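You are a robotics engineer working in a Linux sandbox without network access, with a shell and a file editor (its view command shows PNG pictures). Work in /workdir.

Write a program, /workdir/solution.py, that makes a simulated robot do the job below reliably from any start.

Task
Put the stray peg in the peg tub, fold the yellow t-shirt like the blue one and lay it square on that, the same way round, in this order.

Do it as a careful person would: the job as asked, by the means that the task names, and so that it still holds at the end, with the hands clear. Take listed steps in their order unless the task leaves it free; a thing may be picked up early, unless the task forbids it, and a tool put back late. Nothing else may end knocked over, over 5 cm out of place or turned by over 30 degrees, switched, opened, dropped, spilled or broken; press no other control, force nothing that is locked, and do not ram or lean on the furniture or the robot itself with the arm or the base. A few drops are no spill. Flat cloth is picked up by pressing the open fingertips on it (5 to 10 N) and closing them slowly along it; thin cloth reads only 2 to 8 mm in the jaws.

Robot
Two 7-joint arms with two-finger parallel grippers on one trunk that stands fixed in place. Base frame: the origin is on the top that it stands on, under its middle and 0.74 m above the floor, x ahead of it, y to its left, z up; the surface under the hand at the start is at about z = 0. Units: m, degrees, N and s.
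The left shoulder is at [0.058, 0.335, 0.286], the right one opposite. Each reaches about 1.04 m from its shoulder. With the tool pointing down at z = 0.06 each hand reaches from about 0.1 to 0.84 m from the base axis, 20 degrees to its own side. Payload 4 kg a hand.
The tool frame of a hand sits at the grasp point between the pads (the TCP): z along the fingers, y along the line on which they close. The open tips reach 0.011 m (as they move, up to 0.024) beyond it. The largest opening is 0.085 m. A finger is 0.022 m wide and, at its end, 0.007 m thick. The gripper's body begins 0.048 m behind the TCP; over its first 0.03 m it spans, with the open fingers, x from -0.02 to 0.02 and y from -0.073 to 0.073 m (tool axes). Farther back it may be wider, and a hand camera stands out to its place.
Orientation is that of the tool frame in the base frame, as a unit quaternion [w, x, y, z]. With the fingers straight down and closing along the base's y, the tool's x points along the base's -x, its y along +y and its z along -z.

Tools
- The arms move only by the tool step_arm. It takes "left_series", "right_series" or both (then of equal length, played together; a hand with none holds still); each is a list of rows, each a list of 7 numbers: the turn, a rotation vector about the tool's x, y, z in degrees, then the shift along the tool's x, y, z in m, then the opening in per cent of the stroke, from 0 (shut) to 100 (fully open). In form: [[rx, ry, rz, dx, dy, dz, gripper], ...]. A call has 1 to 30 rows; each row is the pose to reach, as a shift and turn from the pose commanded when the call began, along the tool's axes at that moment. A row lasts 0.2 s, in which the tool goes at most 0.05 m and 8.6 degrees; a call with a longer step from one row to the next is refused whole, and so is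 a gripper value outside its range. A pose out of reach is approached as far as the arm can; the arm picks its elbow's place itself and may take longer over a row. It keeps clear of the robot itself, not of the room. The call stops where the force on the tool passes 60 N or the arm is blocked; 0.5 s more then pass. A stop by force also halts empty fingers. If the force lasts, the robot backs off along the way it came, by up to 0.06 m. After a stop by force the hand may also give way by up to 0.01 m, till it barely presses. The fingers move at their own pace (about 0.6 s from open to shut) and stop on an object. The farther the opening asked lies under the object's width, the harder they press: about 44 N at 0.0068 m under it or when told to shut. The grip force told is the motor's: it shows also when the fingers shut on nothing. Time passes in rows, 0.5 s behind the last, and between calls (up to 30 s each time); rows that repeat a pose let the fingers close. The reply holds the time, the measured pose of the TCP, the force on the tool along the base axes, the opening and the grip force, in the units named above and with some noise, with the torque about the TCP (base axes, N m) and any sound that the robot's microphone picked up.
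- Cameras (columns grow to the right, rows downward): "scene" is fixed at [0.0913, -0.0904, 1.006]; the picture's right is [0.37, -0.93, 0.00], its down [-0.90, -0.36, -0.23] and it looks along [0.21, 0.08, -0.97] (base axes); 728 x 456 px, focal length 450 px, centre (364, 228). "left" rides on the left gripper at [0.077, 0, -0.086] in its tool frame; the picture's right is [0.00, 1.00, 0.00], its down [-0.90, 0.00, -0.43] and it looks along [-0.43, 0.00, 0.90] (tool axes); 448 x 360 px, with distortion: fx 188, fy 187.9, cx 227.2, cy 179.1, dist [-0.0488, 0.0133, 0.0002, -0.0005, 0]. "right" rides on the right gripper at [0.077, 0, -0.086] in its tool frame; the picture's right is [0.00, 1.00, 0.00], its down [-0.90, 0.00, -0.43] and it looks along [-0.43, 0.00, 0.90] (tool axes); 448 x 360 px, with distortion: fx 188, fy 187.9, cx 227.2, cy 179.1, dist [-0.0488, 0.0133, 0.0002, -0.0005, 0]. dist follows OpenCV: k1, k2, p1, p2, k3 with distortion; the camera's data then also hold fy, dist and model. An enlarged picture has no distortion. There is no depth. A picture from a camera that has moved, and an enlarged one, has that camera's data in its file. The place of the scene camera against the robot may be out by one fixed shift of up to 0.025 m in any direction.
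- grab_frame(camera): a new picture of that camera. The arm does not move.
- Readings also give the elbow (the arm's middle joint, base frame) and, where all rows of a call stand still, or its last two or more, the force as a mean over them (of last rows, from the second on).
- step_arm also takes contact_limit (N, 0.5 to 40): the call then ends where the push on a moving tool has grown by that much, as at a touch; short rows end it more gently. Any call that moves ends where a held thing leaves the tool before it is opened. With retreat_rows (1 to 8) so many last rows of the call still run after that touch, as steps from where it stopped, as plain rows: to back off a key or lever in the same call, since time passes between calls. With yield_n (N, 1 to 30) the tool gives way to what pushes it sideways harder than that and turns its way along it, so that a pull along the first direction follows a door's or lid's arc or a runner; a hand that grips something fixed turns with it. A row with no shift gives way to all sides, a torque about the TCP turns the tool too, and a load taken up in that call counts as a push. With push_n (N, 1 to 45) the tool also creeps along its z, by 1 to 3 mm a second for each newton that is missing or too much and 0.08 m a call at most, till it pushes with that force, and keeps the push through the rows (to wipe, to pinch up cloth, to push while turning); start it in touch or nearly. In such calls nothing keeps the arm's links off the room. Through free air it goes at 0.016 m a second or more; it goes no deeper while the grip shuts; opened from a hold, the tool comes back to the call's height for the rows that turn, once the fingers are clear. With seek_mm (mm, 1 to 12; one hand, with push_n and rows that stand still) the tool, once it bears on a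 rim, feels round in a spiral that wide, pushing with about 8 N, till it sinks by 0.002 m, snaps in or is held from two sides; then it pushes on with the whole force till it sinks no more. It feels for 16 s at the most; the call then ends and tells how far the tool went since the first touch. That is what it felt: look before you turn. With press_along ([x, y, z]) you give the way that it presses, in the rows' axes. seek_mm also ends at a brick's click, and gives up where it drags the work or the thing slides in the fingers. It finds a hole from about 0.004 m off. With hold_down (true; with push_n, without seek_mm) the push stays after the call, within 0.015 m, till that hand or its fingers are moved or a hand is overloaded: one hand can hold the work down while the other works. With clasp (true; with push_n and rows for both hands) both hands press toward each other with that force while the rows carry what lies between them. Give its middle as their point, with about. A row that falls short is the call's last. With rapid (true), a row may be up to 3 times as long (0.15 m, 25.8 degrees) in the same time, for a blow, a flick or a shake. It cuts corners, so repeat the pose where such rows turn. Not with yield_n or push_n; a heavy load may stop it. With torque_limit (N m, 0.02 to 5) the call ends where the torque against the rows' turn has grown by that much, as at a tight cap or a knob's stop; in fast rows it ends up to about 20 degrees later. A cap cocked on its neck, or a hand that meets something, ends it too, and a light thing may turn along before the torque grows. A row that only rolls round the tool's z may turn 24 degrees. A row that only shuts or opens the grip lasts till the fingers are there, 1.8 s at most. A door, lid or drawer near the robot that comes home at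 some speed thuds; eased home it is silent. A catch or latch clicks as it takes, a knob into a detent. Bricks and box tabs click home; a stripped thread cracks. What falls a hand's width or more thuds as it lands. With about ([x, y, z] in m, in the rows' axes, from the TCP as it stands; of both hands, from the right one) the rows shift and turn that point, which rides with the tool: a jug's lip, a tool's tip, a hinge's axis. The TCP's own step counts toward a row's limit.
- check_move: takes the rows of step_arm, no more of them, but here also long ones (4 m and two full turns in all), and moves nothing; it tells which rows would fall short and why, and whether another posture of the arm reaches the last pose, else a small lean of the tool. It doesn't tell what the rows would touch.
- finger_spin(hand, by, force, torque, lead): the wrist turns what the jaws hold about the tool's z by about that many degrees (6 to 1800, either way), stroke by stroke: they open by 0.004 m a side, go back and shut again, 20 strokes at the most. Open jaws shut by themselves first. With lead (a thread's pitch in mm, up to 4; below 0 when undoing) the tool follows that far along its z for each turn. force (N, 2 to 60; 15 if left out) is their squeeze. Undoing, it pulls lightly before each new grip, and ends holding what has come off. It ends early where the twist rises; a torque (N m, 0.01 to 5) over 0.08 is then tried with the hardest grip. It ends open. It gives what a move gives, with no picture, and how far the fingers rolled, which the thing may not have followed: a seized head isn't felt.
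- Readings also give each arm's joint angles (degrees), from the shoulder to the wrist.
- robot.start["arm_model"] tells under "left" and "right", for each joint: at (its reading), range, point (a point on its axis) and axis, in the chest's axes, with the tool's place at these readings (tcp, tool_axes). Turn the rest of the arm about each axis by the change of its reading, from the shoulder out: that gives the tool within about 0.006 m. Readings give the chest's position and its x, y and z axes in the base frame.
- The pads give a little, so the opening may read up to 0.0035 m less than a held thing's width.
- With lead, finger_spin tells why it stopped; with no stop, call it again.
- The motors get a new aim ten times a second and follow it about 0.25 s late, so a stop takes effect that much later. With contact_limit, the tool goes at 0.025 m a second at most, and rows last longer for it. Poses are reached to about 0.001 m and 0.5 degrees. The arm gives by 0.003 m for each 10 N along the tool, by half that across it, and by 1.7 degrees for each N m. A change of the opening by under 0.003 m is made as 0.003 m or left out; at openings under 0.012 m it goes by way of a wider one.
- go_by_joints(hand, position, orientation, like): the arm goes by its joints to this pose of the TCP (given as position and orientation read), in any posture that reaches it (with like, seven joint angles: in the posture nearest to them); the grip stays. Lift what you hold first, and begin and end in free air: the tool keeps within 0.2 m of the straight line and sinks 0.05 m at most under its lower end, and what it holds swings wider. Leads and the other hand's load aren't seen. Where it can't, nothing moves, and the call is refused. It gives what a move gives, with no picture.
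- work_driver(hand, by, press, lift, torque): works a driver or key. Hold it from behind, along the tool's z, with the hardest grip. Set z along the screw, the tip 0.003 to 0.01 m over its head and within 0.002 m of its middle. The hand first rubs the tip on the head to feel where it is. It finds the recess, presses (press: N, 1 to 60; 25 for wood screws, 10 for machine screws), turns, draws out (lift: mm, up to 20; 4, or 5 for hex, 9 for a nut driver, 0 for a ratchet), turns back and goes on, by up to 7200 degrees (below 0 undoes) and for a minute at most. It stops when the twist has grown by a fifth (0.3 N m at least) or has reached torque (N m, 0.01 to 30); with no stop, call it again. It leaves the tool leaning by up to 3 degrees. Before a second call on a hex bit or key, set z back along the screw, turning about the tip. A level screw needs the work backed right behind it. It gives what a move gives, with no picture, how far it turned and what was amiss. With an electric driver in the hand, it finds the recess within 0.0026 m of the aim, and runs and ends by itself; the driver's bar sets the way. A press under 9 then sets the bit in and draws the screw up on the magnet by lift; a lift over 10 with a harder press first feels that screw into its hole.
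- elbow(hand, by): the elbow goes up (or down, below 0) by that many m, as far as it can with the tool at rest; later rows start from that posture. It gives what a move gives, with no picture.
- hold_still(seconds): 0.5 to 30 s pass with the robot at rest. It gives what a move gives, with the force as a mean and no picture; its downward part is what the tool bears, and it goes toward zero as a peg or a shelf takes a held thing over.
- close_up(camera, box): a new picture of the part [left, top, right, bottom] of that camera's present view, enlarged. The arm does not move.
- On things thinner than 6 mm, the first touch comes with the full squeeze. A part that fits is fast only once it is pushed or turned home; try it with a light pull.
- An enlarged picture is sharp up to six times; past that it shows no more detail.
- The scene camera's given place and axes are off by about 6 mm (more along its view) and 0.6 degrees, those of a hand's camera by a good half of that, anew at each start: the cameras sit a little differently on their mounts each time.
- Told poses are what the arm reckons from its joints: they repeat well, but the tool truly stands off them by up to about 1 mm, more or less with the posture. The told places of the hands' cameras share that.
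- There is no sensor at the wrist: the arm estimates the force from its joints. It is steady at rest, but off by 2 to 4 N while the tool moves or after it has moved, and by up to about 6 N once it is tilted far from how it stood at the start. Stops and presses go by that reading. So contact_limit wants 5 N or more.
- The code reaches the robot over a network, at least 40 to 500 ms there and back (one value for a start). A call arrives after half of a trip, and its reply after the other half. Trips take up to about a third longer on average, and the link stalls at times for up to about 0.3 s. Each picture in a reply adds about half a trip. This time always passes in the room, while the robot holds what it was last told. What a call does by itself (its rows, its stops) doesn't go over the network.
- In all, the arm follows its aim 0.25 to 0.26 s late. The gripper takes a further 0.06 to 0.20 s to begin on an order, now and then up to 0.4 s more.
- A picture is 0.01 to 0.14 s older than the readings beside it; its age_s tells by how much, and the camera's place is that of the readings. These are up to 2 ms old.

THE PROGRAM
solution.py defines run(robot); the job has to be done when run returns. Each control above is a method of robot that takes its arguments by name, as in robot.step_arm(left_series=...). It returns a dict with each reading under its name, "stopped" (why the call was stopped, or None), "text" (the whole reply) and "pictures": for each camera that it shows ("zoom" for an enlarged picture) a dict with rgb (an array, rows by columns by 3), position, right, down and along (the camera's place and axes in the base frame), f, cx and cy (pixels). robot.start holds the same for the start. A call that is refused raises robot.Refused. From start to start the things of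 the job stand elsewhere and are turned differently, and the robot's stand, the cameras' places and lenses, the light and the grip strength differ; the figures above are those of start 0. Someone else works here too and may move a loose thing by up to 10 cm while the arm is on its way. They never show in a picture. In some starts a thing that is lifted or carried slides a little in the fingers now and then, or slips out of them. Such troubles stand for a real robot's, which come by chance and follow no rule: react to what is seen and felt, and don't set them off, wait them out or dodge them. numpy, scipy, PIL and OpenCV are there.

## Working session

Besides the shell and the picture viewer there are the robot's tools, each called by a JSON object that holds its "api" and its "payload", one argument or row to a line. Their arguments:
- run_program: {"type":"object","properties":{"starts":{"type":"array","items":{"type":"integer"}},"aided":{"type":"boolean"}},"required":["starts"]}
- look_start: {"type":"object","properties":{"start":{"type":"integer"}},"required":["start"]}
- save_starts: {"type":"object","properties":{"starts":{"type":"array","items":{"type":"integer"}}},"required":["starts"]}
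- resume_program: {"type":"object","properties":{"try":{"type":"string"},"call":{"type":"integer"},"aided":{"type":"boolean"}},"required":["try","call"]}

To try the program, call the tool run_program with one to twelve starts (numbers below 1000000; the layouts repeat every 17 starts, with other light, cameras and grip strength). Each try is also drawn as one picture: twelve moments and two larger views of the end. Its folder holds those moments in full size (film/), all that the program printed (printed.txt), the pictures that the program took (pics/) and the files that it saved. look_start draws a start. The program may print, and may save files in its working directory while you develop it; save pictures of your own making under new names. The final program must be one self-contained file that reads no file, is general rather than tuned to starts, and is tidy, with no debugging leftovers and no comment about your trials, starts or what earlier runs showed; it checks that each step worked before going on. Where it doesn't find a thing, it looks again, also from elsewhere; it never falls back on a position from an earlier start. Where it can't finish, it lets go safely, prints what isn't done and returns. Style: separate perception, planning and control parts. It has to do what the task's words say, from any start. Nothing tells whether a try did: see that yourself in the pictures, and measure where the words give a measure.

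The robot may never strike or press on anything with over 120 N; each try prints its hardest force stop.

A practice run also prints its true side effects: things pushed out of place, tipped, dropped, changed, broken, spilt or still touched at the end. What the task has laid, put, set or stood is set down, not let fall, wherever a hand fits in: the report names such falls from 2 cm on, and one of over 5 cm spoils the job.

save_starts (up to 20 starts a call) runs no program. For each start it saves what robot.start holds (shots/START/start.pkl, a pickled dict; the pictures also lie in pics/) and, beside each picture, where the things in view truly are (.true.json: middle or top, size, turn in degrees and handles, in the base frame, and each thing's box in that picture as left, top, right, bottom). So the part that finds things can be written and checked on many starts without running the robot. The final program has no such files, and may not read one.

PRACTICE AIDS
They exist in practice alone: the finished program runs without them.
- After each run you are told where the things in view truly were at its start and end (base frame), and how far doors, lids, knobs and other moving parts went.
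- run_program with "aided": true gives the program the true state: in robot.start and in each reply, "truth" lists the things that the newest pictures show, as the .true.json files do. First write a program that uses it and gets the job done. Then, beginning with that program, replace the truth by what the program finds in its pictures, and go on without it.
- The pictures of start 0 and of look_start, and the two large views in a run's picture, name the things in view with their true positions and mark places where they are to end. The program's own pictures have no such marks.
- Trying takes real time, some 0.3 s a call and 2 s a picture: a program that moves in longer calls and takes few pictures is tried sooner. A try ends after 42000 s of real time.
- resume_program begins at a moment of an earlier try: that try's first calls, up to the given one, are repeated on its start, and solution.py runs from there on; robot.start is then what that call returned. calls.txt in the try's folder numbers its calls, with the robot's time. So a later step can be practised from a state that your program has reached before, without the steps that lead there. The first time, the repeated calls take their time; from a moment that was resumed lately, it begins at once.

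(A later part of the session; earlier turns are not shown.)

```bash
cd /workdir; cat src/21_spread.py src/22_fold.py
```

```text
# ======================================================================================
# Planning: spreading the shirt
# ======================================================================================

TIP_ON_TABLE = 0.0235
HANG_HEIGHT = 0.46
HEM_TAUT = 0.332  # between the hands; a hem that is stretched farther slips out of them
BITE = 0.019  # of cloth in a pinch that is to stand upright in the jaws and leave no cuff
SLEEVE_ODDS, SHAPE_WEIGHTS, PLACE_WEIGHTS = -1.9, vec(3.4, -19, 6.5, 1.2, 2.2), vec(1.6, -4.1, 6.8, 2.1, 2)


def hanging_length(span):
    """About how far the shirt hangs down from hands that hold it stretched this far apart."""
    return float(np.clip(0.57 - 0.53 * span, 0.3, 0.5))


def footprint(span, sideways):
    """Points that cover the shirt once it is laid, from the hands on."""
    by_hem = abs(span - HEM_WIDTH) < 0.025 and not sideways
    ahead = np.linspace(0, 1, 9)[:, None]
    widths = (span / 2, max(0.15, 0.4 * span), 0.23 if by_hem else 0.16, 0.13)
    across = np.interp(ahead, (0, 0.5, 0.75, 1), widths) * np.linspace(-1, 1, 7)
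    long = min(hanging_length(span), 0.27 if sideways else 0.4 if span > 0.27 else 0.33)
    return np.stack(np.broadcast_arrays(ahead * long, across), -1).reshape(-1, 2)


def laying_place(layout, span, hands, sideways, wish):
    """Where the hands end a lay, as near to the wished y and direction as there is room; the frame's
    direction points from them along the shirt."""
    angles = (-90, 90) if sideways else np.arange(-35, 36, 5)
    x, y, angle = (g.reshape(-1, 1) for g in np.meshgrid(np.arange(0.11, 0.42, 0.01), np.arange(-0.2, 0.3, 0.01),
                                                          np.radians(angles)))

    def placed(points):
        return np.stack([x + points[:, 0] * np.cos(angle) - points[:, 1] * np.sin(angle),
                         y + points[:, 0] * np.sin(angle) + points[:, 1] * np.cos(angle)], -1)

    cloth = placed(footprint(span, sideways))
    tips, arriving = (placed(np.array([(ahead, OUTWARD[h] * span / 2) for h in hands])) for ahead in (0, 0.045))
    from_shoulders = np.minimum(*(length(tips - SHOULDER[h][:2]) for h in HANDS))
    cost = ((excess(0.05 - layout.from_things(cloth)) ** 2).sum(1) * 900
            + (excess(0.02 - from_robot(cloth)) ** 2).sum(1) * 2000
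            + (excess(cloth[..., 0] - layout.edge + 0.03) ** 2).sum(1) * 50
            + excess(cloth[..., 0].max(1) - layout.edge + (0.01 if span > 0.4 else -0.04)) * 40
            + excess(0.058 - layout.from_things(tips)).sum(1) * 150
            + excess(0.04 - layout.from_things(arriving)).sum(1) * 60
            + excess(0.085 - from_robot(tips)).sum(1) * 150
            + (excess(0.12 - tips[..., 0]) + excess(tips[..., 0] - layout.edge + 0.03)).sum(1) * 60
            + (excess(0.25 - from_shoulders) ** 2).sum(1) * 40
            + 2.5 * (angle[:, 0] - np.radians(wish[1]) * (not sideways)) ** 2 + 2 * np.abs(y[:, 0] - wish[0])
            + 12 * excess(y[:, 0] - 0.16) - 2 * x[:, 0])
    best = np.argmin(cost)
    return Frame(vec(x[best, 0], y[best, 0]), float(np.degrees(angle[best, 0])))


def laying_path(layout, place, span, sideways):
    """How far ahead of their end place, and how high, the hands go in a lay. What finds no room is
    let down in a heap: at the free end in a sideways lay, else at the held end."""
    long = hanging_length(span)
    top = min(HANG_HEIGHT + 0.02, long + 0.07)
    if sideways:
        return [(0.2, top), (0.21, 0.36), (0.17, 0.19), (0.05, 0.06), (0.025, 0.046), (0, 0.031)]
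    start = long + 0.055 if span > 0.27 else np.clip(layout.edge + 0.02 - place.origin[0], 0.38, long + 0.055)
    rest = max(0.0, long + 0.04 - start)
    return [(start, top), (start, long + 0.03), (0.55 * start, 0.6 * long + rest / 2),
            (0.05, 0.06 + rest), (0.025, 0.046 + rest / 2), (0, 0.031)]


def can_pinch(layout, spot):
    """Whether the open fingers fit there, clear of other things unless they are above them."""
    fingers = spot.xy + np.outer((-1, 0, 1), spot.inward) * (PINCH_GAP / 2 + 0.018)
    return (spot.base > 0 or layout.from_things(fingers).min() > 0.014) and from_robot(fingers).min() > 0.014


def turned(spot, angle, deeper=0.0):
    """The spot moved into the cloth, and with the outer finger swung round the inner one."""
    inward = heading(bearing(spot.inward) + angle)
    return replace(spot, xy=spot.held + deeper * spot.inward + inward * (abs(angle) / 12000 - PINCH_GAP / 2), inward=inward)


def pinchable(layout, seen, spots, reach=0.045):
    """For each spot, the nearest pinch on the outline for which there is room; None if one has none."""
    found = []
    for spot in spots:
        if layout.pile.distance(spot.xy) < 0.015 and seen.relief.grid.read(seen.relief.height, spot.xy[None]) > 0.02:
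            found.append(replace(turned(spot, 0, 0.008), base=layout.pile.top + 0.005))
            continue
        options = [(length(s.xy - spot.xy) + abs(deeper) + abs(angle) / 4000, s, angle, deeper)
                   for s in [spot] + seen.spots[::2] if length(s.xy - spot.xy) < reach
                   for angle, deeper in ((0, 0), (0, 0.006), (30, 0), (-30, 0), (55, 0), (-55, 0), (80, -0.005), (-80, -0.005))]
        options = (turned(*option[1:]) for option in sorted(options, key=lambda option: option[0]))
        found.append(next((s for s in options if can_pinch(layout, s)), None))
    return found if all(found) else None


@dataclass
class Pinch(Pose):
    """The pose in which a pinch begins, and the direction from it into the cloth. The inner finger
    stays where it is set down, and the outer one comes to it."""
    inward: np.ndarray

    @property
    def end(self):
        return self.p + at(self.inward * self.gap / 2, 0.002)


def pinch_poses(layout, hand, spot):
    ways = grasp_poses(layout, hand, at(spot.xy, TIP_ON_TABLE + spot.base), bearing(spot.inward), PINCH_GAP)
    return [(cost, Pinch(q.p, q.side, q.lean, q.gap, spot.inward)) for cost, q in ways]


@dataclass
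class Hold:
    """Poses in which both hands pinch, how far the line between them then has to turn, the hands' sides
    after that, each hand's chance to have a sleeve, and, if known, whether the shirt will be laid face up."""
    pinches: dict
    turn: float
    sides: dict
    cost: float
    sleeves: dict
    kind: str = "corners"
    face_up: bool = None


@dataclass
class Laid:
    """How the shirt was last laid down: where, from what kind of hold, how often so in a row, with the
    hands how far apart, and what was known of that hold."""
    place: Frame = None
    kind: str = None
    times: int = 0
    span: float = 0.0
    sleeves: dict = None
    face_up: bool = None


def corner_places(seen, laid):
    """What the last lay tells about each corner. Of a shirt that hung from a sleeve and the hem, the
    other sleeve lies farthest, and toward the hand that had the hem."""
    if laid.place is None or laid.kind == "turn":
        return np.zeros((len(seen.corners), 5))
    places = laid.place.local([spot.xy for spot in seen.corners])
    far = laid.place.local(seen.farthest(heading(laid.place.angle)).xy)
    by_hand = {h: np.exp(-(length(places - (0, OUTWARD[h] * laid.span / 2)) / 0.07) ** 2) for h in laid.sleeves}
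    held, wide = sum(by_hand.values()), laid.span > 0.4
    return np.c_[np.exp(-(length(places - far) / 0.07) ** 2) * (laid.span > 0.33), held,
                 sum(by_hand[h] * chance for h, chance in laid.sleeves.items()),
                 wide * held * np.sign(places[:, 1]) * np.clip(-far[1] / 0.08, -1, 1), wide * held * (far[0] - 0.25) * 10]


def rated_corners(seen, laid):
    """The corners, each with its chance to be a sleeve's end."""
    odds = SLEEVE_ODDS + corner_shapes(seen.relief, seen.corners) @ SHAPE_WEIGHTS + corner_places(seen, laid) @ PLACE_WEIGHTS
    return [replace(spot, sleeve=chance) for spot, chance in zip(seen.corners, 1 / (1 + np.exp(-odds)))]


def plan_hold(layout, left, right):
    """How the hands pinch their spots so that they can then be lifted side by side."""
    turn = wrap(90 - bearing(left.xy - right.xy))
    span = length(left.xy - right.xy)
    holds = []
    for pair in itertools.product(pinch_poses(layout, "left", left), pinch_poses(layout, "right", right)):
        poses = {h: way[1] for h, way in zip(HANDS, pair)}
        sides = {h: q.side + turn for h, q in poses.items()}
        hung = {h: Pose(vec(0.4, 0.08 + OUTWARD[h] * span / 2, 0.2), sides[h], vec(0, 0), 0) for h in HANDS}
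        cost = (sum(way[0] for way in pair) + 5 * (crowding(poses) + crowding(hung)) + (turn / 105) ** 4
                + sum(excess(abs(sides[h] + 45 * OUTWARD[h]) - 95) / 70 for h in HANDS))
        holds.append(Hold(poses, turn, sides, float(cost), {"left": left.sleeve, "right": right.sleeve}))
    return min(holds, key=lambda hold: hold.cost)


def easier_hold(layout, a, b):
    return min(plan_hold(layout, a, b), plan_hold(layout, b, a), key=lambda hold: hold.cost)


def edge_bite(strip, across, bite=BITE):
    """The spot at which a pinch takes so much of a strip's near end, closing along the strip."""
    return Spot(strip.world((strip.ends(across)[0] + bite - PINCH_GAP / 2, across)), strip.axes[0])


def hem_spots(relief, corners):
    """Pinches at the hem's corners that close across it and take only its edge."""
    hem = Strip.of(relief, Frame(corners[0].xy, bearing(left_of(corners[1].xy - corners[0].xy))))
    spots = []
    for corner, sign in zip(corners, (1, -1)):
        across = hem.local(corner.xy)[1]
        edge = np.clip(hem.ends(across - 0.018 * sign)[0], -0.02, 0.005)
        spots.append(Spot(hem.world((edge + BITE - PINCH_GAP / 2, across)), hem.axes[0]))
    return spots


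def hem_holds(layout, hem, face_up):
    """The hold at the hem after which the shirt lies face down; else one to turn it half way there."""
    same_way, overturned = plan_hold(layout, *hem), plan_hold(layout, *hem[::-1])
    if face_up is None:
        return [replace(min(same_way, overturned, key=lambda hold: hold.cost), kind="hem")]
    down, up = (overturned, same_way) if face_up else (same_way, overturned)
    return [replace(down, kind="hem"), replace(up, kind="turn")]


def sleeve_holds(layout, sleeves, face_up):
    """Holds at the sleeves; first the one after which the shirt lies ready for a hold at the hem."""
    left, right = (replace(spot, sleeve=0.8) for spot in (sleeves[::-1] if face_up else sleeves))
    return [replace(plan_hold(layout, left, right), kind="sleeves", face_up=True),
            replace(plan_hold(layout, right, left), kind="sleeves", face_up=False)]


def corner_holds(layout, spots, laid):
    """Holds at pairs of corners, those most likely to be both sleeves first. The ends just let go of
    are not both taken again, and after every third hold in vain neither is."""
    def merit(a, b):
        again = sum(laid.place.local([a.xy, b.xy])[:, 0] < 0.06) if laid.place else 0
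        return (np.log((a.sleeve + 0.003) * (b.sleeve + 0.003)) - 30 * excess(0.26 - length(a.xy - b.xy))
                - 4 * (again == 2) - 4 * again * (laid.kind == "corners" and laid.times % 4 == 0))

    pairs = sorted(itertools.combinations(spots, 2), key=lambda pair: -merit(*pair))[:8]
    holds = [(easier_hold(layout, *pair), merit(*pair)) for pair in pairs]
    return [hold for hold, _ in sorted(holds, key=lambda option: 0.15 * option[0].cost ** 2 - option[1])]


def single_holds(layout, spots):
    """Holds with one hand, for a shirt that lies where both have no room; the easiest first."""
    ways = [(cost, hand, q) for spot in spots for hand in HANDS for cost, q in pinch_poses(layout, hand, spot)]
    return [Hold({hand: q}, 0.0, {hand: 0.0}, cost, {hand: 0.0}) for cost, hand, q in sorted(ways, key=lambda way: way[0])]


def hem_to_hold(seen, laid):
    """The hem's corners if they are known well enough, first the left one as seen from the hem toward
    the collar; and whether the shirt lies face up, if that is known."""
    misfit = seen.fit.misfit
    if laid.kind == "turn":
        ends = [spot_near(seen.spots, laid.place.world((0, OUTWARD[h] * HEM_WIDTH / 2)), 0.05) for h in HANDS]
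        return ends if all(ends) else seen.likely_hem(), True
    if laid.span > 0.4 and seen.far_hem(laid.place):
        return seen.far_hem(laid.place), seen.face_up or laid.face_up
    tries = 2 if misfit < 0.0085 else 1
    if misfit > 0.0125 or seen.relief.area < 0.112 or seen.cuffed or (laid.kind == "hem" and laid.times >= tries):
        return None, None
    return seen.landmarks("hem", 0.045) if misfit < 0.011 else seen.likely_hem(), seen.face_up


def spreading_holds(layout, seen, laid):
    """The holds worth trying, best first. A hold at the hem leaves the shirt flat; one at the sleeves
    squares its front with its back and bares the hem; any other opens it up."""
    hem, face_up = hem_to_hold(seen, laid)
    hem = hem and pinchable(layout, seen, hem_spots(seen.relief, hem))
    if hem:
        yield from (hold for hold in hem_holds(layout, hem, face_up) if hold.cost < 4)
    sleeves = seen.fit.misfit < 0.0125 and seen.relief.area > 0.112 and seen.landmarks("sleeve", 0.08)
    sleeves = sleeves and pinchable(layout, seen, sleeves)
    if sleeves:
        yield from (hold for hold in sleeve_holds(layout, sleeves, seen.face_up) if hold.cost < 4)
    corners = [replace(found[0], sleeve=spot.sleeve) for spot in rated_corners(seen, laid)
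               for found in [pinchable(layout, seen, [spot], 0.025)] if found]
    yield from corner_holds(layout, corners, laid)
    yield from single_holds(layout, corners)


# ======================================================================================
# Planning: folding and stacking
# ======================================================================================

THICK_BITE = 0.027
GROWTH = 0.011  # of the folded shirt, in length and in width, as it is carried and laid
ASIDE = {"left": Pose(vec(0.42, 0.5, 0.42), 0.0, vec(0, 0), STROKE),
         "right": Pose(vec(0.5, -0.22, 0.38), 0.0, vec(0, 0), STROKE)}


@dataclass
class Move:
    """Pinches, the poses through which each hand then goes, and the way it strokes on letting go."""
    pinches: dict
    path: list
    sweep: np.ndarray
    cost: float


def arch(start, end, rise, last):
    """Points of an arch from a pinch on the table to the height last."""
    t = np.linspace(0.2, 1, 5)[:, None]
    ahead = 0.2 * t + 0.4 * (1 - np.cos(np.pi * t))
    return np.c_[start + (end - start) * ahead, TIP_ON_TABLE + (last - TIP_ON_TABLE) * t + rise * np.sin(np.pi * t)]


def two_handed(layout, spots, turns, route, sweep):
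    """Moves in which both hands pinch their spots, closing along lines turned by one of the turns, and
    then follow a route. That gives for each waypoint their places, their turn, and the lean they prefer."""
    ways = {h: sorted(((cost + abs(angle) / 50, q) for angle in turns if can_pinch(layout, turned(spot, angle))
                       for cost, q in pinch_poses(layout, h, turned(spot, angle))), key=lambda way: way[0])[:4]
            for h, spot in spots.items()}
    moves = []
    for pair in itertools.product(*(ways[h] for h in HANDS)):
        pinches = {h: q for h, (_, q) in zip(HANDS, pair)}
        planned = [paired(layout, {h: Pose(places[h], q.side + turn, lean, 0) for h, q in pinches.items()})
                   for places, turn, lean in route]
        for hand, q in pinches.items():
            needed = np.mean([poses[hand].lean @ heading(poses[hand].side) for poses, _ in planned[len(route) // 2:]])
            pinches[hand] = replace(q, lean=np.clip(0.7 * needed, -28, 28) * heading(q.side))
        pinches, cost = paired(layout, pinches, pinching=True)
        cost += max(c for _, c in planned) + np.mean([c for _, c in planned]) + sum(way[0] for way in pair) / 2
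        moves.append(Move(pinches, [poses for poses, _ in planned], sweep, cost))
    return moves


def easiest(moves):
    return sorted((move for move in moves if move.cost < 9), key=lambda move: move.cost)


def side_folds(layout, seen, frame, sign, half):
    """Moves that take one side (sign 1 for the left) by its sleeve and its hem and lay it on the back.
    The fold is to lie half from the middle at the chest, and a little nearer at the hem; the hands
    stop short by what its bend takes up."""
    inward = -sign * frame.axes[1]
    side = Strip.of(seen.relief, Frame(frame.origin, bearing(inward)))
    sleeve = max((s for s in seen.spots if s.xy[0] < layout.edge - 0.02),
                 key=lambda s: sign * frame.local(s.xy)[1] - 0.5 * abs(frame.local(s.xy)[0] + 0.09))
    hem = seen.farthest(heading(frame.angle + 130 * sign))
    spots = pinchable(layout, seen, [edge_bite(side, side.local(sleeve.xy)[1], THICK_BITE),
                                     edge_bite(side, side.local(hem.xy)[1] + 0.007 * sign)], 0.07)
    if spots is None:
        return []
    outs = [sign * frame.local(s.held)[1] - half - more for s, more in zip(spots, (0.008, -0.005))]
    arches = [arch(s.held, s.held + 2 * out * inward, 0.8 * out, 0.033 + 0.1 * out) for s, out in zip(spots, outs)]
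    moves = []
    for hands in itertools.permutations(HANDS):
        route = [(dict(zip(hands, places)), 0, vec(0, 0)) for places in zip(*arches)]
        moves += two_handed(layout, dict(zip(hands, spots)), (0, -30, 30, -60, 60), route, 0.018 * inward)
    return easiest(moves)


def cross_folds(layout, strip, long):
    """Moves that bring the strip's hem up its back, so that it ends as long as asked."""
    hem, fold = strip.hem, strip.collar - long - 0.015
    edges, middle = strip.edges(hem + 0.01, hem + 0.05), strip.edges(-0.2, -0.04).mean()
    spots, arches = {}, {}
    for hand, edge in zip(HANDS, edges):
        spots[hand] = edge_bite(strip, edge - 0.02 * OUTWARD[hand], THICK_BITE)
        along, across = strip.local(spots[hand].held)
        arches[hand] = arch(spots[hand].held, strip.world((2 * fold - along, across + middle - edges.mean())), 0.115, 0.055)
    route = [({h: arches[h][k] for h in HANDS}, 0, vec(0, 0)) for k in range(5)]
    return easiest(two_handed(layout, spots, (0, -30, 30, -60, 60), route, 0.018 * strip.axes[0]))


def carries(layout, packet, pile):
    """Moves that lift the folded shirt by its fold and lay it, turned face up, on the pile."""
    fold = packet.extent[0]
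    long = packet.collar - fold + GROWTH / 2
    across = dict(zip(HANDS, packet.edges(fold, fold + 0.04) + (-0.015, 0.015)))
    spots = {h: edge_bite(packet, v, THICK_BITE) for h, v in across.items()}
    pinched = {h: packet.local(spot.held)[0] for h, spot in spots.items()}
    held = np.mean(list(pinched.values()))
    hanging = pile.top + long + 0.04
    end = long / 2 + 0.013 - (held - fold)

    def waypoint(frame, along, z, lean, upright=1.0):
        """The hand that holds nearer to the collar stays lower while the shirt hangs, and behind once it lies."""
        places = {h: at(frame.world((along - (1 - upright) * (pinched[h] - held), v)), z - upright * (pinched[h] - held))
                  for h, v in across.items()}
        return places, wrap(frame.angle - packet.angle), -lean * frame.axes[0]

    best = []
    for start in -long / 2 + vec(-0.014, -0.002, 0.012):
        between = Frame((packet.world((held + 0.08, 0)) + pile.world((start + 0.08, 0))) / 2,
                        packet.angle + wrap(pile.angle - packet.angle) / 2)
        route = [waypoint(packet, held + 0.025, 0.12, 0), waypoint(packet, held + 0.1, long + 0.03, 0),
                 waypoint(packet, held + 0.09, hanging, 5), waypoint(between, 0, hanging, 15)]
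        route += [waypoint(pile, along, z, 22, upright) for along, z, upright in (
            (start, hanging, 1), (start, hanging - 0.025, 1), (start + 0.4 * long, hanging - 0.025 - 0.4 * long, 0.6),
            (end - 0.03, pile.top + 0.055, 0.1), (end, pile.top + 0.035, 0))]
        best = easiest(two_handed(layout, spots, (0,), route, 0.03 * pile.axes[0]))
        if best and best[0].cost < 5:
            break
    return best
```

```bash
cd /workdir; cat src/30_control.py src/31_eyes.py src/40_job.py
```

```text
# ======================================================================================
# Control
# ======================================================================================

@dataclass
class To:
    """A waypoint; what is left out stays as it is. Without a lean, the hand leans as near to the
    wish as its arm allows. It takes at least so many rows of at most that step to get there."""
    p: np.ndarray = None
    side: float = None
    lean: np.ndarray = None
    gap: float = None
    wish: tuple = (0, 0)
    rows: int = 1
    step: float = None

    def after(self, hand, pose):
        lean = self.lean
        if lean is None:
            lean = pose.lean if self.p is None else easy_lean(hand, self.p, self.wish)
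        return Pose(pose.p if self.p is None else self.p, pose.side if self.side is None else self.side,
                    np.array(lean, float), pose.gap if self.gap is None else self.gap)


def to(pose, **how):
    return To(p=pose.p, side=pose.side, lean=pose.lean, gap=pose.gap, **how)


def joined(stages):
    """One set of ways from several that follow each other."""
    return {hand: [w for stage in stages for w in stage[hand]] for hand in stages[0]}


class Arms:
    """Moves both hands through waypoints given in the base frame."""

    def __init__(self, robot):
        self.robot = robot
        self.state = robot.hold_still(seconds=0.5)
        self.aim = {h: self.measured(h, self.gap(h) if self.gap(h) > 0.015 else 0.0) for h in HANDS}
        self.unsure = set()  # hands whose aim is only known from a reading

    def position(self, hand):
        return self.measured(hand, 0.0).p

    def gap(self, hand):
        return self.state[hand + "_finger_gap"]

    def force(self, hand):
        return np.array(self.state[hand + "_contact_force"])

    def measured(self, hand, gap):
        rotation = Rotation.from_quat(np.roll(self.state[hand + "_orientation"], -1))
        fingers = rotation.apply([0, 0, 1.0])
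        lean = unit(fingers[:2]) * np.degrees(np.arccos(np.clip(-fingers[2], -1, 1)))
        side = bearing((tilt(lean).inv() * rotation).apply([1.0, 0, 0]))
        roll = -OUTWARD[hand] * self.state[hand + "_joint angles"][6]
        p = self.state[hand + "_position"] + tip_offset(lean)
        about = neutral_side(hand, p, lean) + roll
        return Pose(p, about + wrap(side - about), lean, gap)

    @staticmethod
    def between(hand, start, end):
        """Close poses along the straight way, leaning more where the arm would else be cramped."""
        poses = [start.toward(end, t) for t in np.linspace(0, 1, 11)]
        allowed = 0.5 + max(arm_strain(hand, q.p, q.lean) for q in (start, end))
        return [q if arm_strain(hand, q.p, q.lean) <= allowed else replace(q, lean=easy_lean(hand, q.p, q.lean))
                for q in poses]

    def rows(self, ways, fast):
        """The poses, row by row, that take the hands through their waypoints in step."""
        rows = {h: [self.aim[h]] for h in ways}
        for stage in itertools.zip_longest(*ways.values(), fillvalue=To()):
            lines = {h: self.between(h, rows[h][-1], w.after(h, rows[h][-1])) for h, w in zip(ways, stage)}
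            needs = [[max(np.hypot(b.side - a.side, length(b.lean - a.lean)) / (22 if fast else 7.5),
                          length(b.p - a.p) / (w.step or (0.12 if fast else 0.045)), w.rows / 10)
                      for a, b in zip(line, line[1:])] for line, w in zip(lines.values(), stage)]
            passed = np.r_[0, np.cumsum(np.max(needs, 0))]
            marks = np.interp(np.linspace(0, passed[-1], int(np.ceil(passed[-1] - 1e-6)) + 1)[1:], passed, range(11))
            for h, line in lines.items():
                rows[h] += [line[k].toward(line[k + 1], mark - k) for mark in marks for k in [min(int(mark), 9)]]
        return {h: poses[1:] for h, poses in rows.items()}

    def series(self, rows):
        """Rows of poses as the steps from the present aim that the robot takes."""
        out = {}
        for hand, poses in rows.items():
            origin, back = self.aim[hand].tcp, self.aim[hand].rotation.inv()
            out[hand + "_series"] = [[*(back * q.rotation).as_rotvec(degrees=True).tolist(),
                                      *back.apply(q.tcp - origin).tolist(),
                                      float(min(100, 100 * q.gap / STROKE))] for q in poses]
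        return out

    def move(self, ways, fast=False, **options):
        """Take each hand of ways through its waypoints; tell whether all were reached."""
        rows = self.rows(ways, fast)
        if fast:
            options["rapid"] = True
        for first in range(0, len(next(iter(rows.values()))), 30):
            part = {h: poses[first:first + 30] for h, poses in rows.items()}
            self.state = self.robot.step_arm(**self.series(part), **options)
            short = bool(self.state["stopped"]) or "out of reach" in self.state["text"]
            for h, poses in part.items():
                self.aim[h] = self.aim_at_stop(h, poses) if short else poses[-1]
            note(self, list(part))  # DBG
            if short:
                return False
        return True

    def aim_at_stop(self, hand, poses):
        """What a hand aims at after it was stopped on its way through these poses."""
        if "on the row's line" not in self.state["text"]:
            self.unsure.add(hand)
            return self.measured(hand, poses[-1].gap)
        way = [a.toward(b, t) for a, b in zip([self.aim[hand]] + poses, poses) for t in np.linspace(0, 1, 31)]
        place = self.position(hand)
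        return min(way, key=lambda q: length(q.p - place))

    def travel(self, ways):
        """Move fast through free air, one hand after the other where the arms would else meet."""
        def room(order):
            now, least = dict(self.aim), 0.03
            for part in order:
                for poses in zip(*self.rows(part, False).values()):
                    now.update(zip(part, poses))
                    least = min(least, room_between(now))
            return round(float(least), 3)

        orders = [[ways]] + [[{h: ways[h]} for h in hands] for hands in itertools.permutations(ways)]
        if len(max(orders, key=room)) > 1: log('  in turn', [room(o) for o in orders])  # DBG
        return all(self.move(part, fast=True) for part in max(orders, key=room))

    def reaches(self, ways):
        """Whether the robot finds every waypoint in reach; nothing moves."""
        rows = self.rows(ways, True)
        stride = -(-len(next(iter(rows.values()))) // 30)
        try:
            reply = self.robot.check_move(**self.series({h: r[::-stride][::-1] for h, r in rows.items()}))
        except self.robot.Refused:
            return True
        if "fall short" in reply["text"]: log('  check:', reply['text'][:200])  # DBG
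        return "fall short" not in reply["text"]

    def straighten(self, hand):
        """Give an arm its aim anew if that is unsure, or if its elbow has swung aside."""
        joints, aim = self.state[hand + "_joint angles"], self.aim[hand]
        if abs(joints[2]) < 20 and hand not in self.unsure:
            return
        with suppress(self.robot.Refused):
            self.state = self.robot.go_by_joints(
                hand=hand, position=aim.tcp.tolist(), orientation=np.roll(aim.rotation.as_quat(), 1).tolist(),
                like=[joints[0] - joints[2], joints[1], 0.0, joints[3], 0.0, joints[5], joints[6]])
            self.unsure.discard(hand)
            if self.state["stopped"]:
                self.aim[hand] = self.aim_at_stop(hand, [aim])
        log('  straighten', hand, joints, self.state[hand + "_joint angles"]); note(self, [hand])  # DBG


class Eyes:
    """Takes pictures with the hands' cameras and corrects them."""

    def __init__(self, robot):
        self.robot = robot
        self.mounting = {h: np.zeros(6) for h in HANDS}
        self.gains = {h: np.ones(3) for h in HANDS}

    def adjusted(self, view):
        return view.corrected(self.mounting).balanced(self.gains[view.hand])

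    def whole(self, hand):
        return View.of(hand, self.robot.grab_frame(camera=hand)["pictures"][hand])

    def close_ups(self, whole, points, zoom=2.4):
        """Enlarged pictures that together show the points."""
        size = vec(*whole.rgb.shape[1::-1])
        pixels = whole.project(points)
        low, high = np.clip([pixels.min(0) - 6, pixels.max(0) + 6], 0, size)
        counts = np.clip(np.ceil((high - low) * zoom / size), 1, 2).astype(int)
        tile = np.maximum((high - low) / counts + 8, size / 5)
        views = []
        for index in np.ndindex(*counts):
            corner = np.clip(low + (high - low) * (np.array(index) + 0.5) / counts - tile / 2, 0, size - tile)
            box = [int(v) for v in (*corner, *(corner + tile))]
            views.append(View.of(whole.hand, self.robot.close_up(camera=whole.hand, box=box)["pictures"]["zoom"]))
        return views

    def plate(self, views, grid):
        return Plate.of([self.adjusted(v) for v in views], grid)


# ======================================================================================
# The job
# ======================================================================================

WHOLE_TABLE = Grid.over((0.0, -0.8), (0.8, 0.9), 0.003)
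MOST_HOLDS = 60  # at spreading the shirt, in all
STRICTNESS = (0.85, 0.9, 0.95, 1.0, 1.0, 1.1)  # the largest fault that is let pass in each go at folding it
WISHES = ((0.06, 0), (0.14, -8), (0.02, 10))  # the y and the direction at which it is best laid, go by go


class Job:
    def __init__(self, robot):
        self.arms, self.eyes = Arms(robot), Eyes(robot)
        self.start_views = [View.of(h, robot.start["pictures"][h]) for h in HANDS]
        self.layout = None
        self.shirt_zone = around((0.4, 0.1), 0.22)
        self.floor = np.zeros(3)
        self.laid = Laid()
        self.wish = WISHES[0]
        self.missed = []
        self.holds = 0

    # ---- looking ---------------------------------------------------------------------

    def rise(self):
        """Take hands that are near the table up, and away from the robot."""
        low = [h for h, aim in self.arms.aim.items() if aim.p[2] < 0.15]
        if low:
            self.arms.travel({h: [To(p=vec(max(aim.p[0], 0.2), aim.p[1], 0.17), wish=aim.lean)]
                              for h, aim in self.arms.aim.items() if h in low})

    def watch(self, zone):
        """Hold both cameras side by side, facing a zone of the table; returns their whole views."""
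        self.rise()
        ways = {h: [To(p=q.p, side=q.side, wish=q.lean), To(gap=q.gap, rows=2)] for h, q in viewpoints(zone).items()}
        for _ in range(3):
            arrived = self.arms.travel(ways)
            for hand in HANDS:
                self.arms.straighten(hand)
            if arrived:
                break
        return [self.eyes.whole(h) for h in HANDS]

    def shirt_close_ups(self, view, zoom=2.4):
        shirt = WHOLE_TABLE.points()[shirt_mask(self.eyes.plate([view], WHOLE_TABLE))]
        return self.eyes.close_ups(view, shirt, zoom) if len(shirt) else []

    def survey(self):
        """Calibrate the cameras, and find the table's edges, the tub and the pile."""
        arms, eyes = self.arms, self.eyes
        arms.move({h: [To(p=vec(0.4, 0.1 + 0.19 * OUTWARD[h], 0.42), side=90 * np.sign(arms.aim[h].side),
                          gap=STROKE), To()] for h in HANDS}, fast=True)
        views = [eyes.whole(h) for h in HANDS]
        close = [c for v in views for c in self.shirt_close_ups(v, 1)]
        views += self.watch(around((0.47, 0.1), 0.22))
        close += [c for v in views[2:] for c in self.shirt_close_ups(v, 1)]
        views += self.start_views
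        dump('calib', (views, close))  # DBG
        eyes.gains = {h: colour_gains([eyes.plate([v], WHOLE_TABLE) for v in views if v.hand == h]) for h in HANDS}
        eyes.mounting = calibrate([v.balanced(eyes.gains[v.hand]) for v in views + close],
                                  Grid.over((0.1, -0.35), (0.66, 0.65), 0.0015))
        plates = [eyes.plate([v], WHOLE_TABLE) for v in views]
        self.layout = Layout(table_top(plates), None, None)
        self.note_things(plates)
        for spot in ((0.35, 0.0), (0.35, 0.3), (0.5, 0.0), (0.5, 0.3)):
            if self.layout.tub is None or self.layout.pile is None:
                self.note_things([eyes.plate([v], WHOLE_TABLE) for v in self.watch(around(spot, 0.22))])
        if self.layout.tub is None or self.layout.pile is None:
            raise Failure("the tub or the pile was not found")
        log('layout', self.layout)  # DBG

    def note_things(self, plates):
        """Bring the places of the tub and the pile up to date, each from the best view of it."""
        for name, find in (("tub", find_tub), ("pile", find_pile)):
            known = getattr(self.layout, name)
            found = [(length(box.origin - p.eye[:2]), k, box) for k, p in enumerate(plates)
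                     for box in [find(p, self.layout.table)]
                     if box is not None and (known is None or (box.size > known.size - 0.012).all())]
            if found and (known is None or not same_place(known, min(found)[2])):
                setattr(self.layout, name, min(found)[2])

    def plate_near(self, hand, spot, reach=0.16):
        """A fine top view round a spot, from where the hand is."""
        grid = Grid.over(spot - reach, spot + reach, 0.001)
        return self.eyes.plate([self.eyes.whole(hand)], grid)

    # ---- the peg ---------------------------------------------------------------------

    def search_peg(self):
        """The peg's box where it lies about, or None."""
        fine = Grid.over((0.0, -0.6), (0.7, 0.7), 0.0015)
        for spot in ((0.25, 0.0), (0.45, 0.0), (0.25, 0.3)):
            views = self.watch(around(spot, 0.2))
            self.note_things([self.eyes.plate([v], WHOLE_TABLE) for v in views])
            for view in views[::-1]:
                below = np.array([(x, view.position[1] + y, 0) for x in (0.04, 0.66) for y in (-0.35, 0.2)])
                peg = find_peg(self.eyes.plate([view] + self.eyes.close_ups(view, below, 1.6), fine), self.layout.table)
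                if peg is not None:
                    return peg
        return None

    def handiest(self, hand, p, closing, gap):
        """The easier of the two poses at p in which a hand closes along a bearing."""
        side = self.arms.aim[hand].side
        ways = grasp_poses(self.layout, hand, p, closing, gap)
        return min(ways, key=lambda way: way[0] + abs(way[1].side - side) / 500)[1]

    def pick_peg(self, hand, peg):
        """Go over the peg, aim anew till it lies where it was seen, and take it; tell if it is held."""
        arms = self.arms
        for _ in range(4):
            grasp = self.handiest(hand, at(peg.origin, 0.026), peg.angle + 90, 0.034)
            log('peg', peg, grasp, awkwardness(self.layout, hand, grasp))  # DBG
            over = grasp.p - 0.135 * finger_axis(grasp.lean)
            arms.travel({hand: [To(p=over, side=grasp.side, wish=grasp.lean, gap=0.05), To()],
                         OTHER[hand]: [to(ASIDE[OTHER[hand]])]})
            aimed, peg = peg, find_peg(self.plate_near(hand, peg.origin), self.layout.table)
            if peg is None:
                return False
            if same_place(peg, aimed):
                break
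        else:
            return False
        slant = abs(finger_axis(grasp.lean)[:2] @ heading(peg.angle + 90))
        place = at(peg.origin, 0.026 + slant * grasp.gap / 4)
        side = grasp.side + wrap(2 * (peg.angle - grasp.side)) / 2
        return arms.move({hand: [To(p=place - 0.05 * finger_axis(grasp.lean), side=side, lean=grasp.lean, gap=grasp.gap, rows=3),
                                 To(p=place, lean=grasp.lean, rows=3), To(gap=0, rows=4)]}) and self.holds_peg(hand)

    def holds_peg(self, hand):
        return 0.005 < self.arms.gap(hand) < 0.025

    def set_peg_in_tub(self, hand):
        """Carry the held peg, level as it lay, over the tub's middle and lower it till it touches."""
        arms = self.arms
        grasp, tub = arms.aim[hand], self.layout.tub
        height = grasp.p[2]
        if not arms.move({hand: [To(p=at(grasp.p, 0.11), wish=grasp.lean)]}):
            return
        for _ in range(4):
            side = self.handiest(hand, at(tub.origin, height), tub.angle + 90, 0.0).side
            lean = easy_lean(hand, at(tub.origin, height), Frame(vec(0, 0), side - grasp.side).world(grasp.lean))
            if not arms.move({hand: [To(p=at(tub.origin, 0.13), side=side, wish=lean), To()]}):
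                return
            aimed, tub = tub, find_tub_below(self.plate_near(hand, tub.origin, 0.22), tub)
            log('tub', tub)  # DBG
            if tub is None:
                tub = self.look_for_tub(hand, aimed)
            elif same_place(tub, aimed):
                break
        self.layout.tub = tub
        if self.holds_peg(hand) and arms.move({hand: [To(p=at(tub.origin, height + 0.016), lean=lean)]}):
            arms.move({hand: [To(p=at(tub.origin, height - 0.002), lean=lean, rows=4)]}, contact_limit=6)
            arms.move({hand: [To(p=arms.aim[hand].p + vec(0, 0, 0.001), lean=lean, gap=0.028, rows=3),
                              To(p=at(tub.origin, 0.1), lean=lean), To(p=at(tub.origin, 0.22), wish=lean)]})

    def look_for_tub(self, hand, tub):
        """Look from higher up for a tub that is no longer where it was."""
        self.arms.move({hand: [To(p=at(tub.origin, 0.36)), To()]})
        return find_tub(self.eyes.plate([self.eyes.whole(hand)], WHOLE_TABLE), self.layout.table) or tub

    def peg_is_stowed(self, hand):
        """Look into the tub from close above."""
        tub = self.layout.tub
        if length(self.arms.position(hand)[:2] - tub.origin) > 0.03:
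            self.arms.travel({hand: [To(p=at(tub.origin, 0.22)), To()], OTHER[hand]: [to(ASIDE[OTHER[hand]])]})
        return peg_in_tub(self.plate_near(hand, tub.origin), tub)

    def stow_peg(self):
        for _ in range(6):
            peg, tub = self.search_peg(), self.layout.tub
            hand = "right" if (peg or tub).origin[1] + tub.origin[1] < 0.3 else "left"
            held = peg is not None and self.pick_peg(hand, peg)
            if held:
                self.set_peg_in_tub(hand)
            self.let_go(hand)
            if (held or peg is None) and self.peg_is_stowed(hand):
                return
        raise Failure("the peg could not be put in the tub")

    def let_go(self, hand):
        """Open a hand, having first lowered to the table whatever it still holds."""
        aim = self.arms.aim[hand]
        if aim.gap == 0:
            if self.arms.gap(hand) > 0.0008 and aim.p[2] > 0.035:
                self.arms.move({hand: [To(p=at(aim.p, 0.08), wish=aim.lean)]})
                self.arms.move({hand: [To(p=at(aim.p, 0.028), wish=aim.lean)]}, contact_limit=6)
            self.arms.move({hand: [To(gap=0.028, rows=3)]})
```

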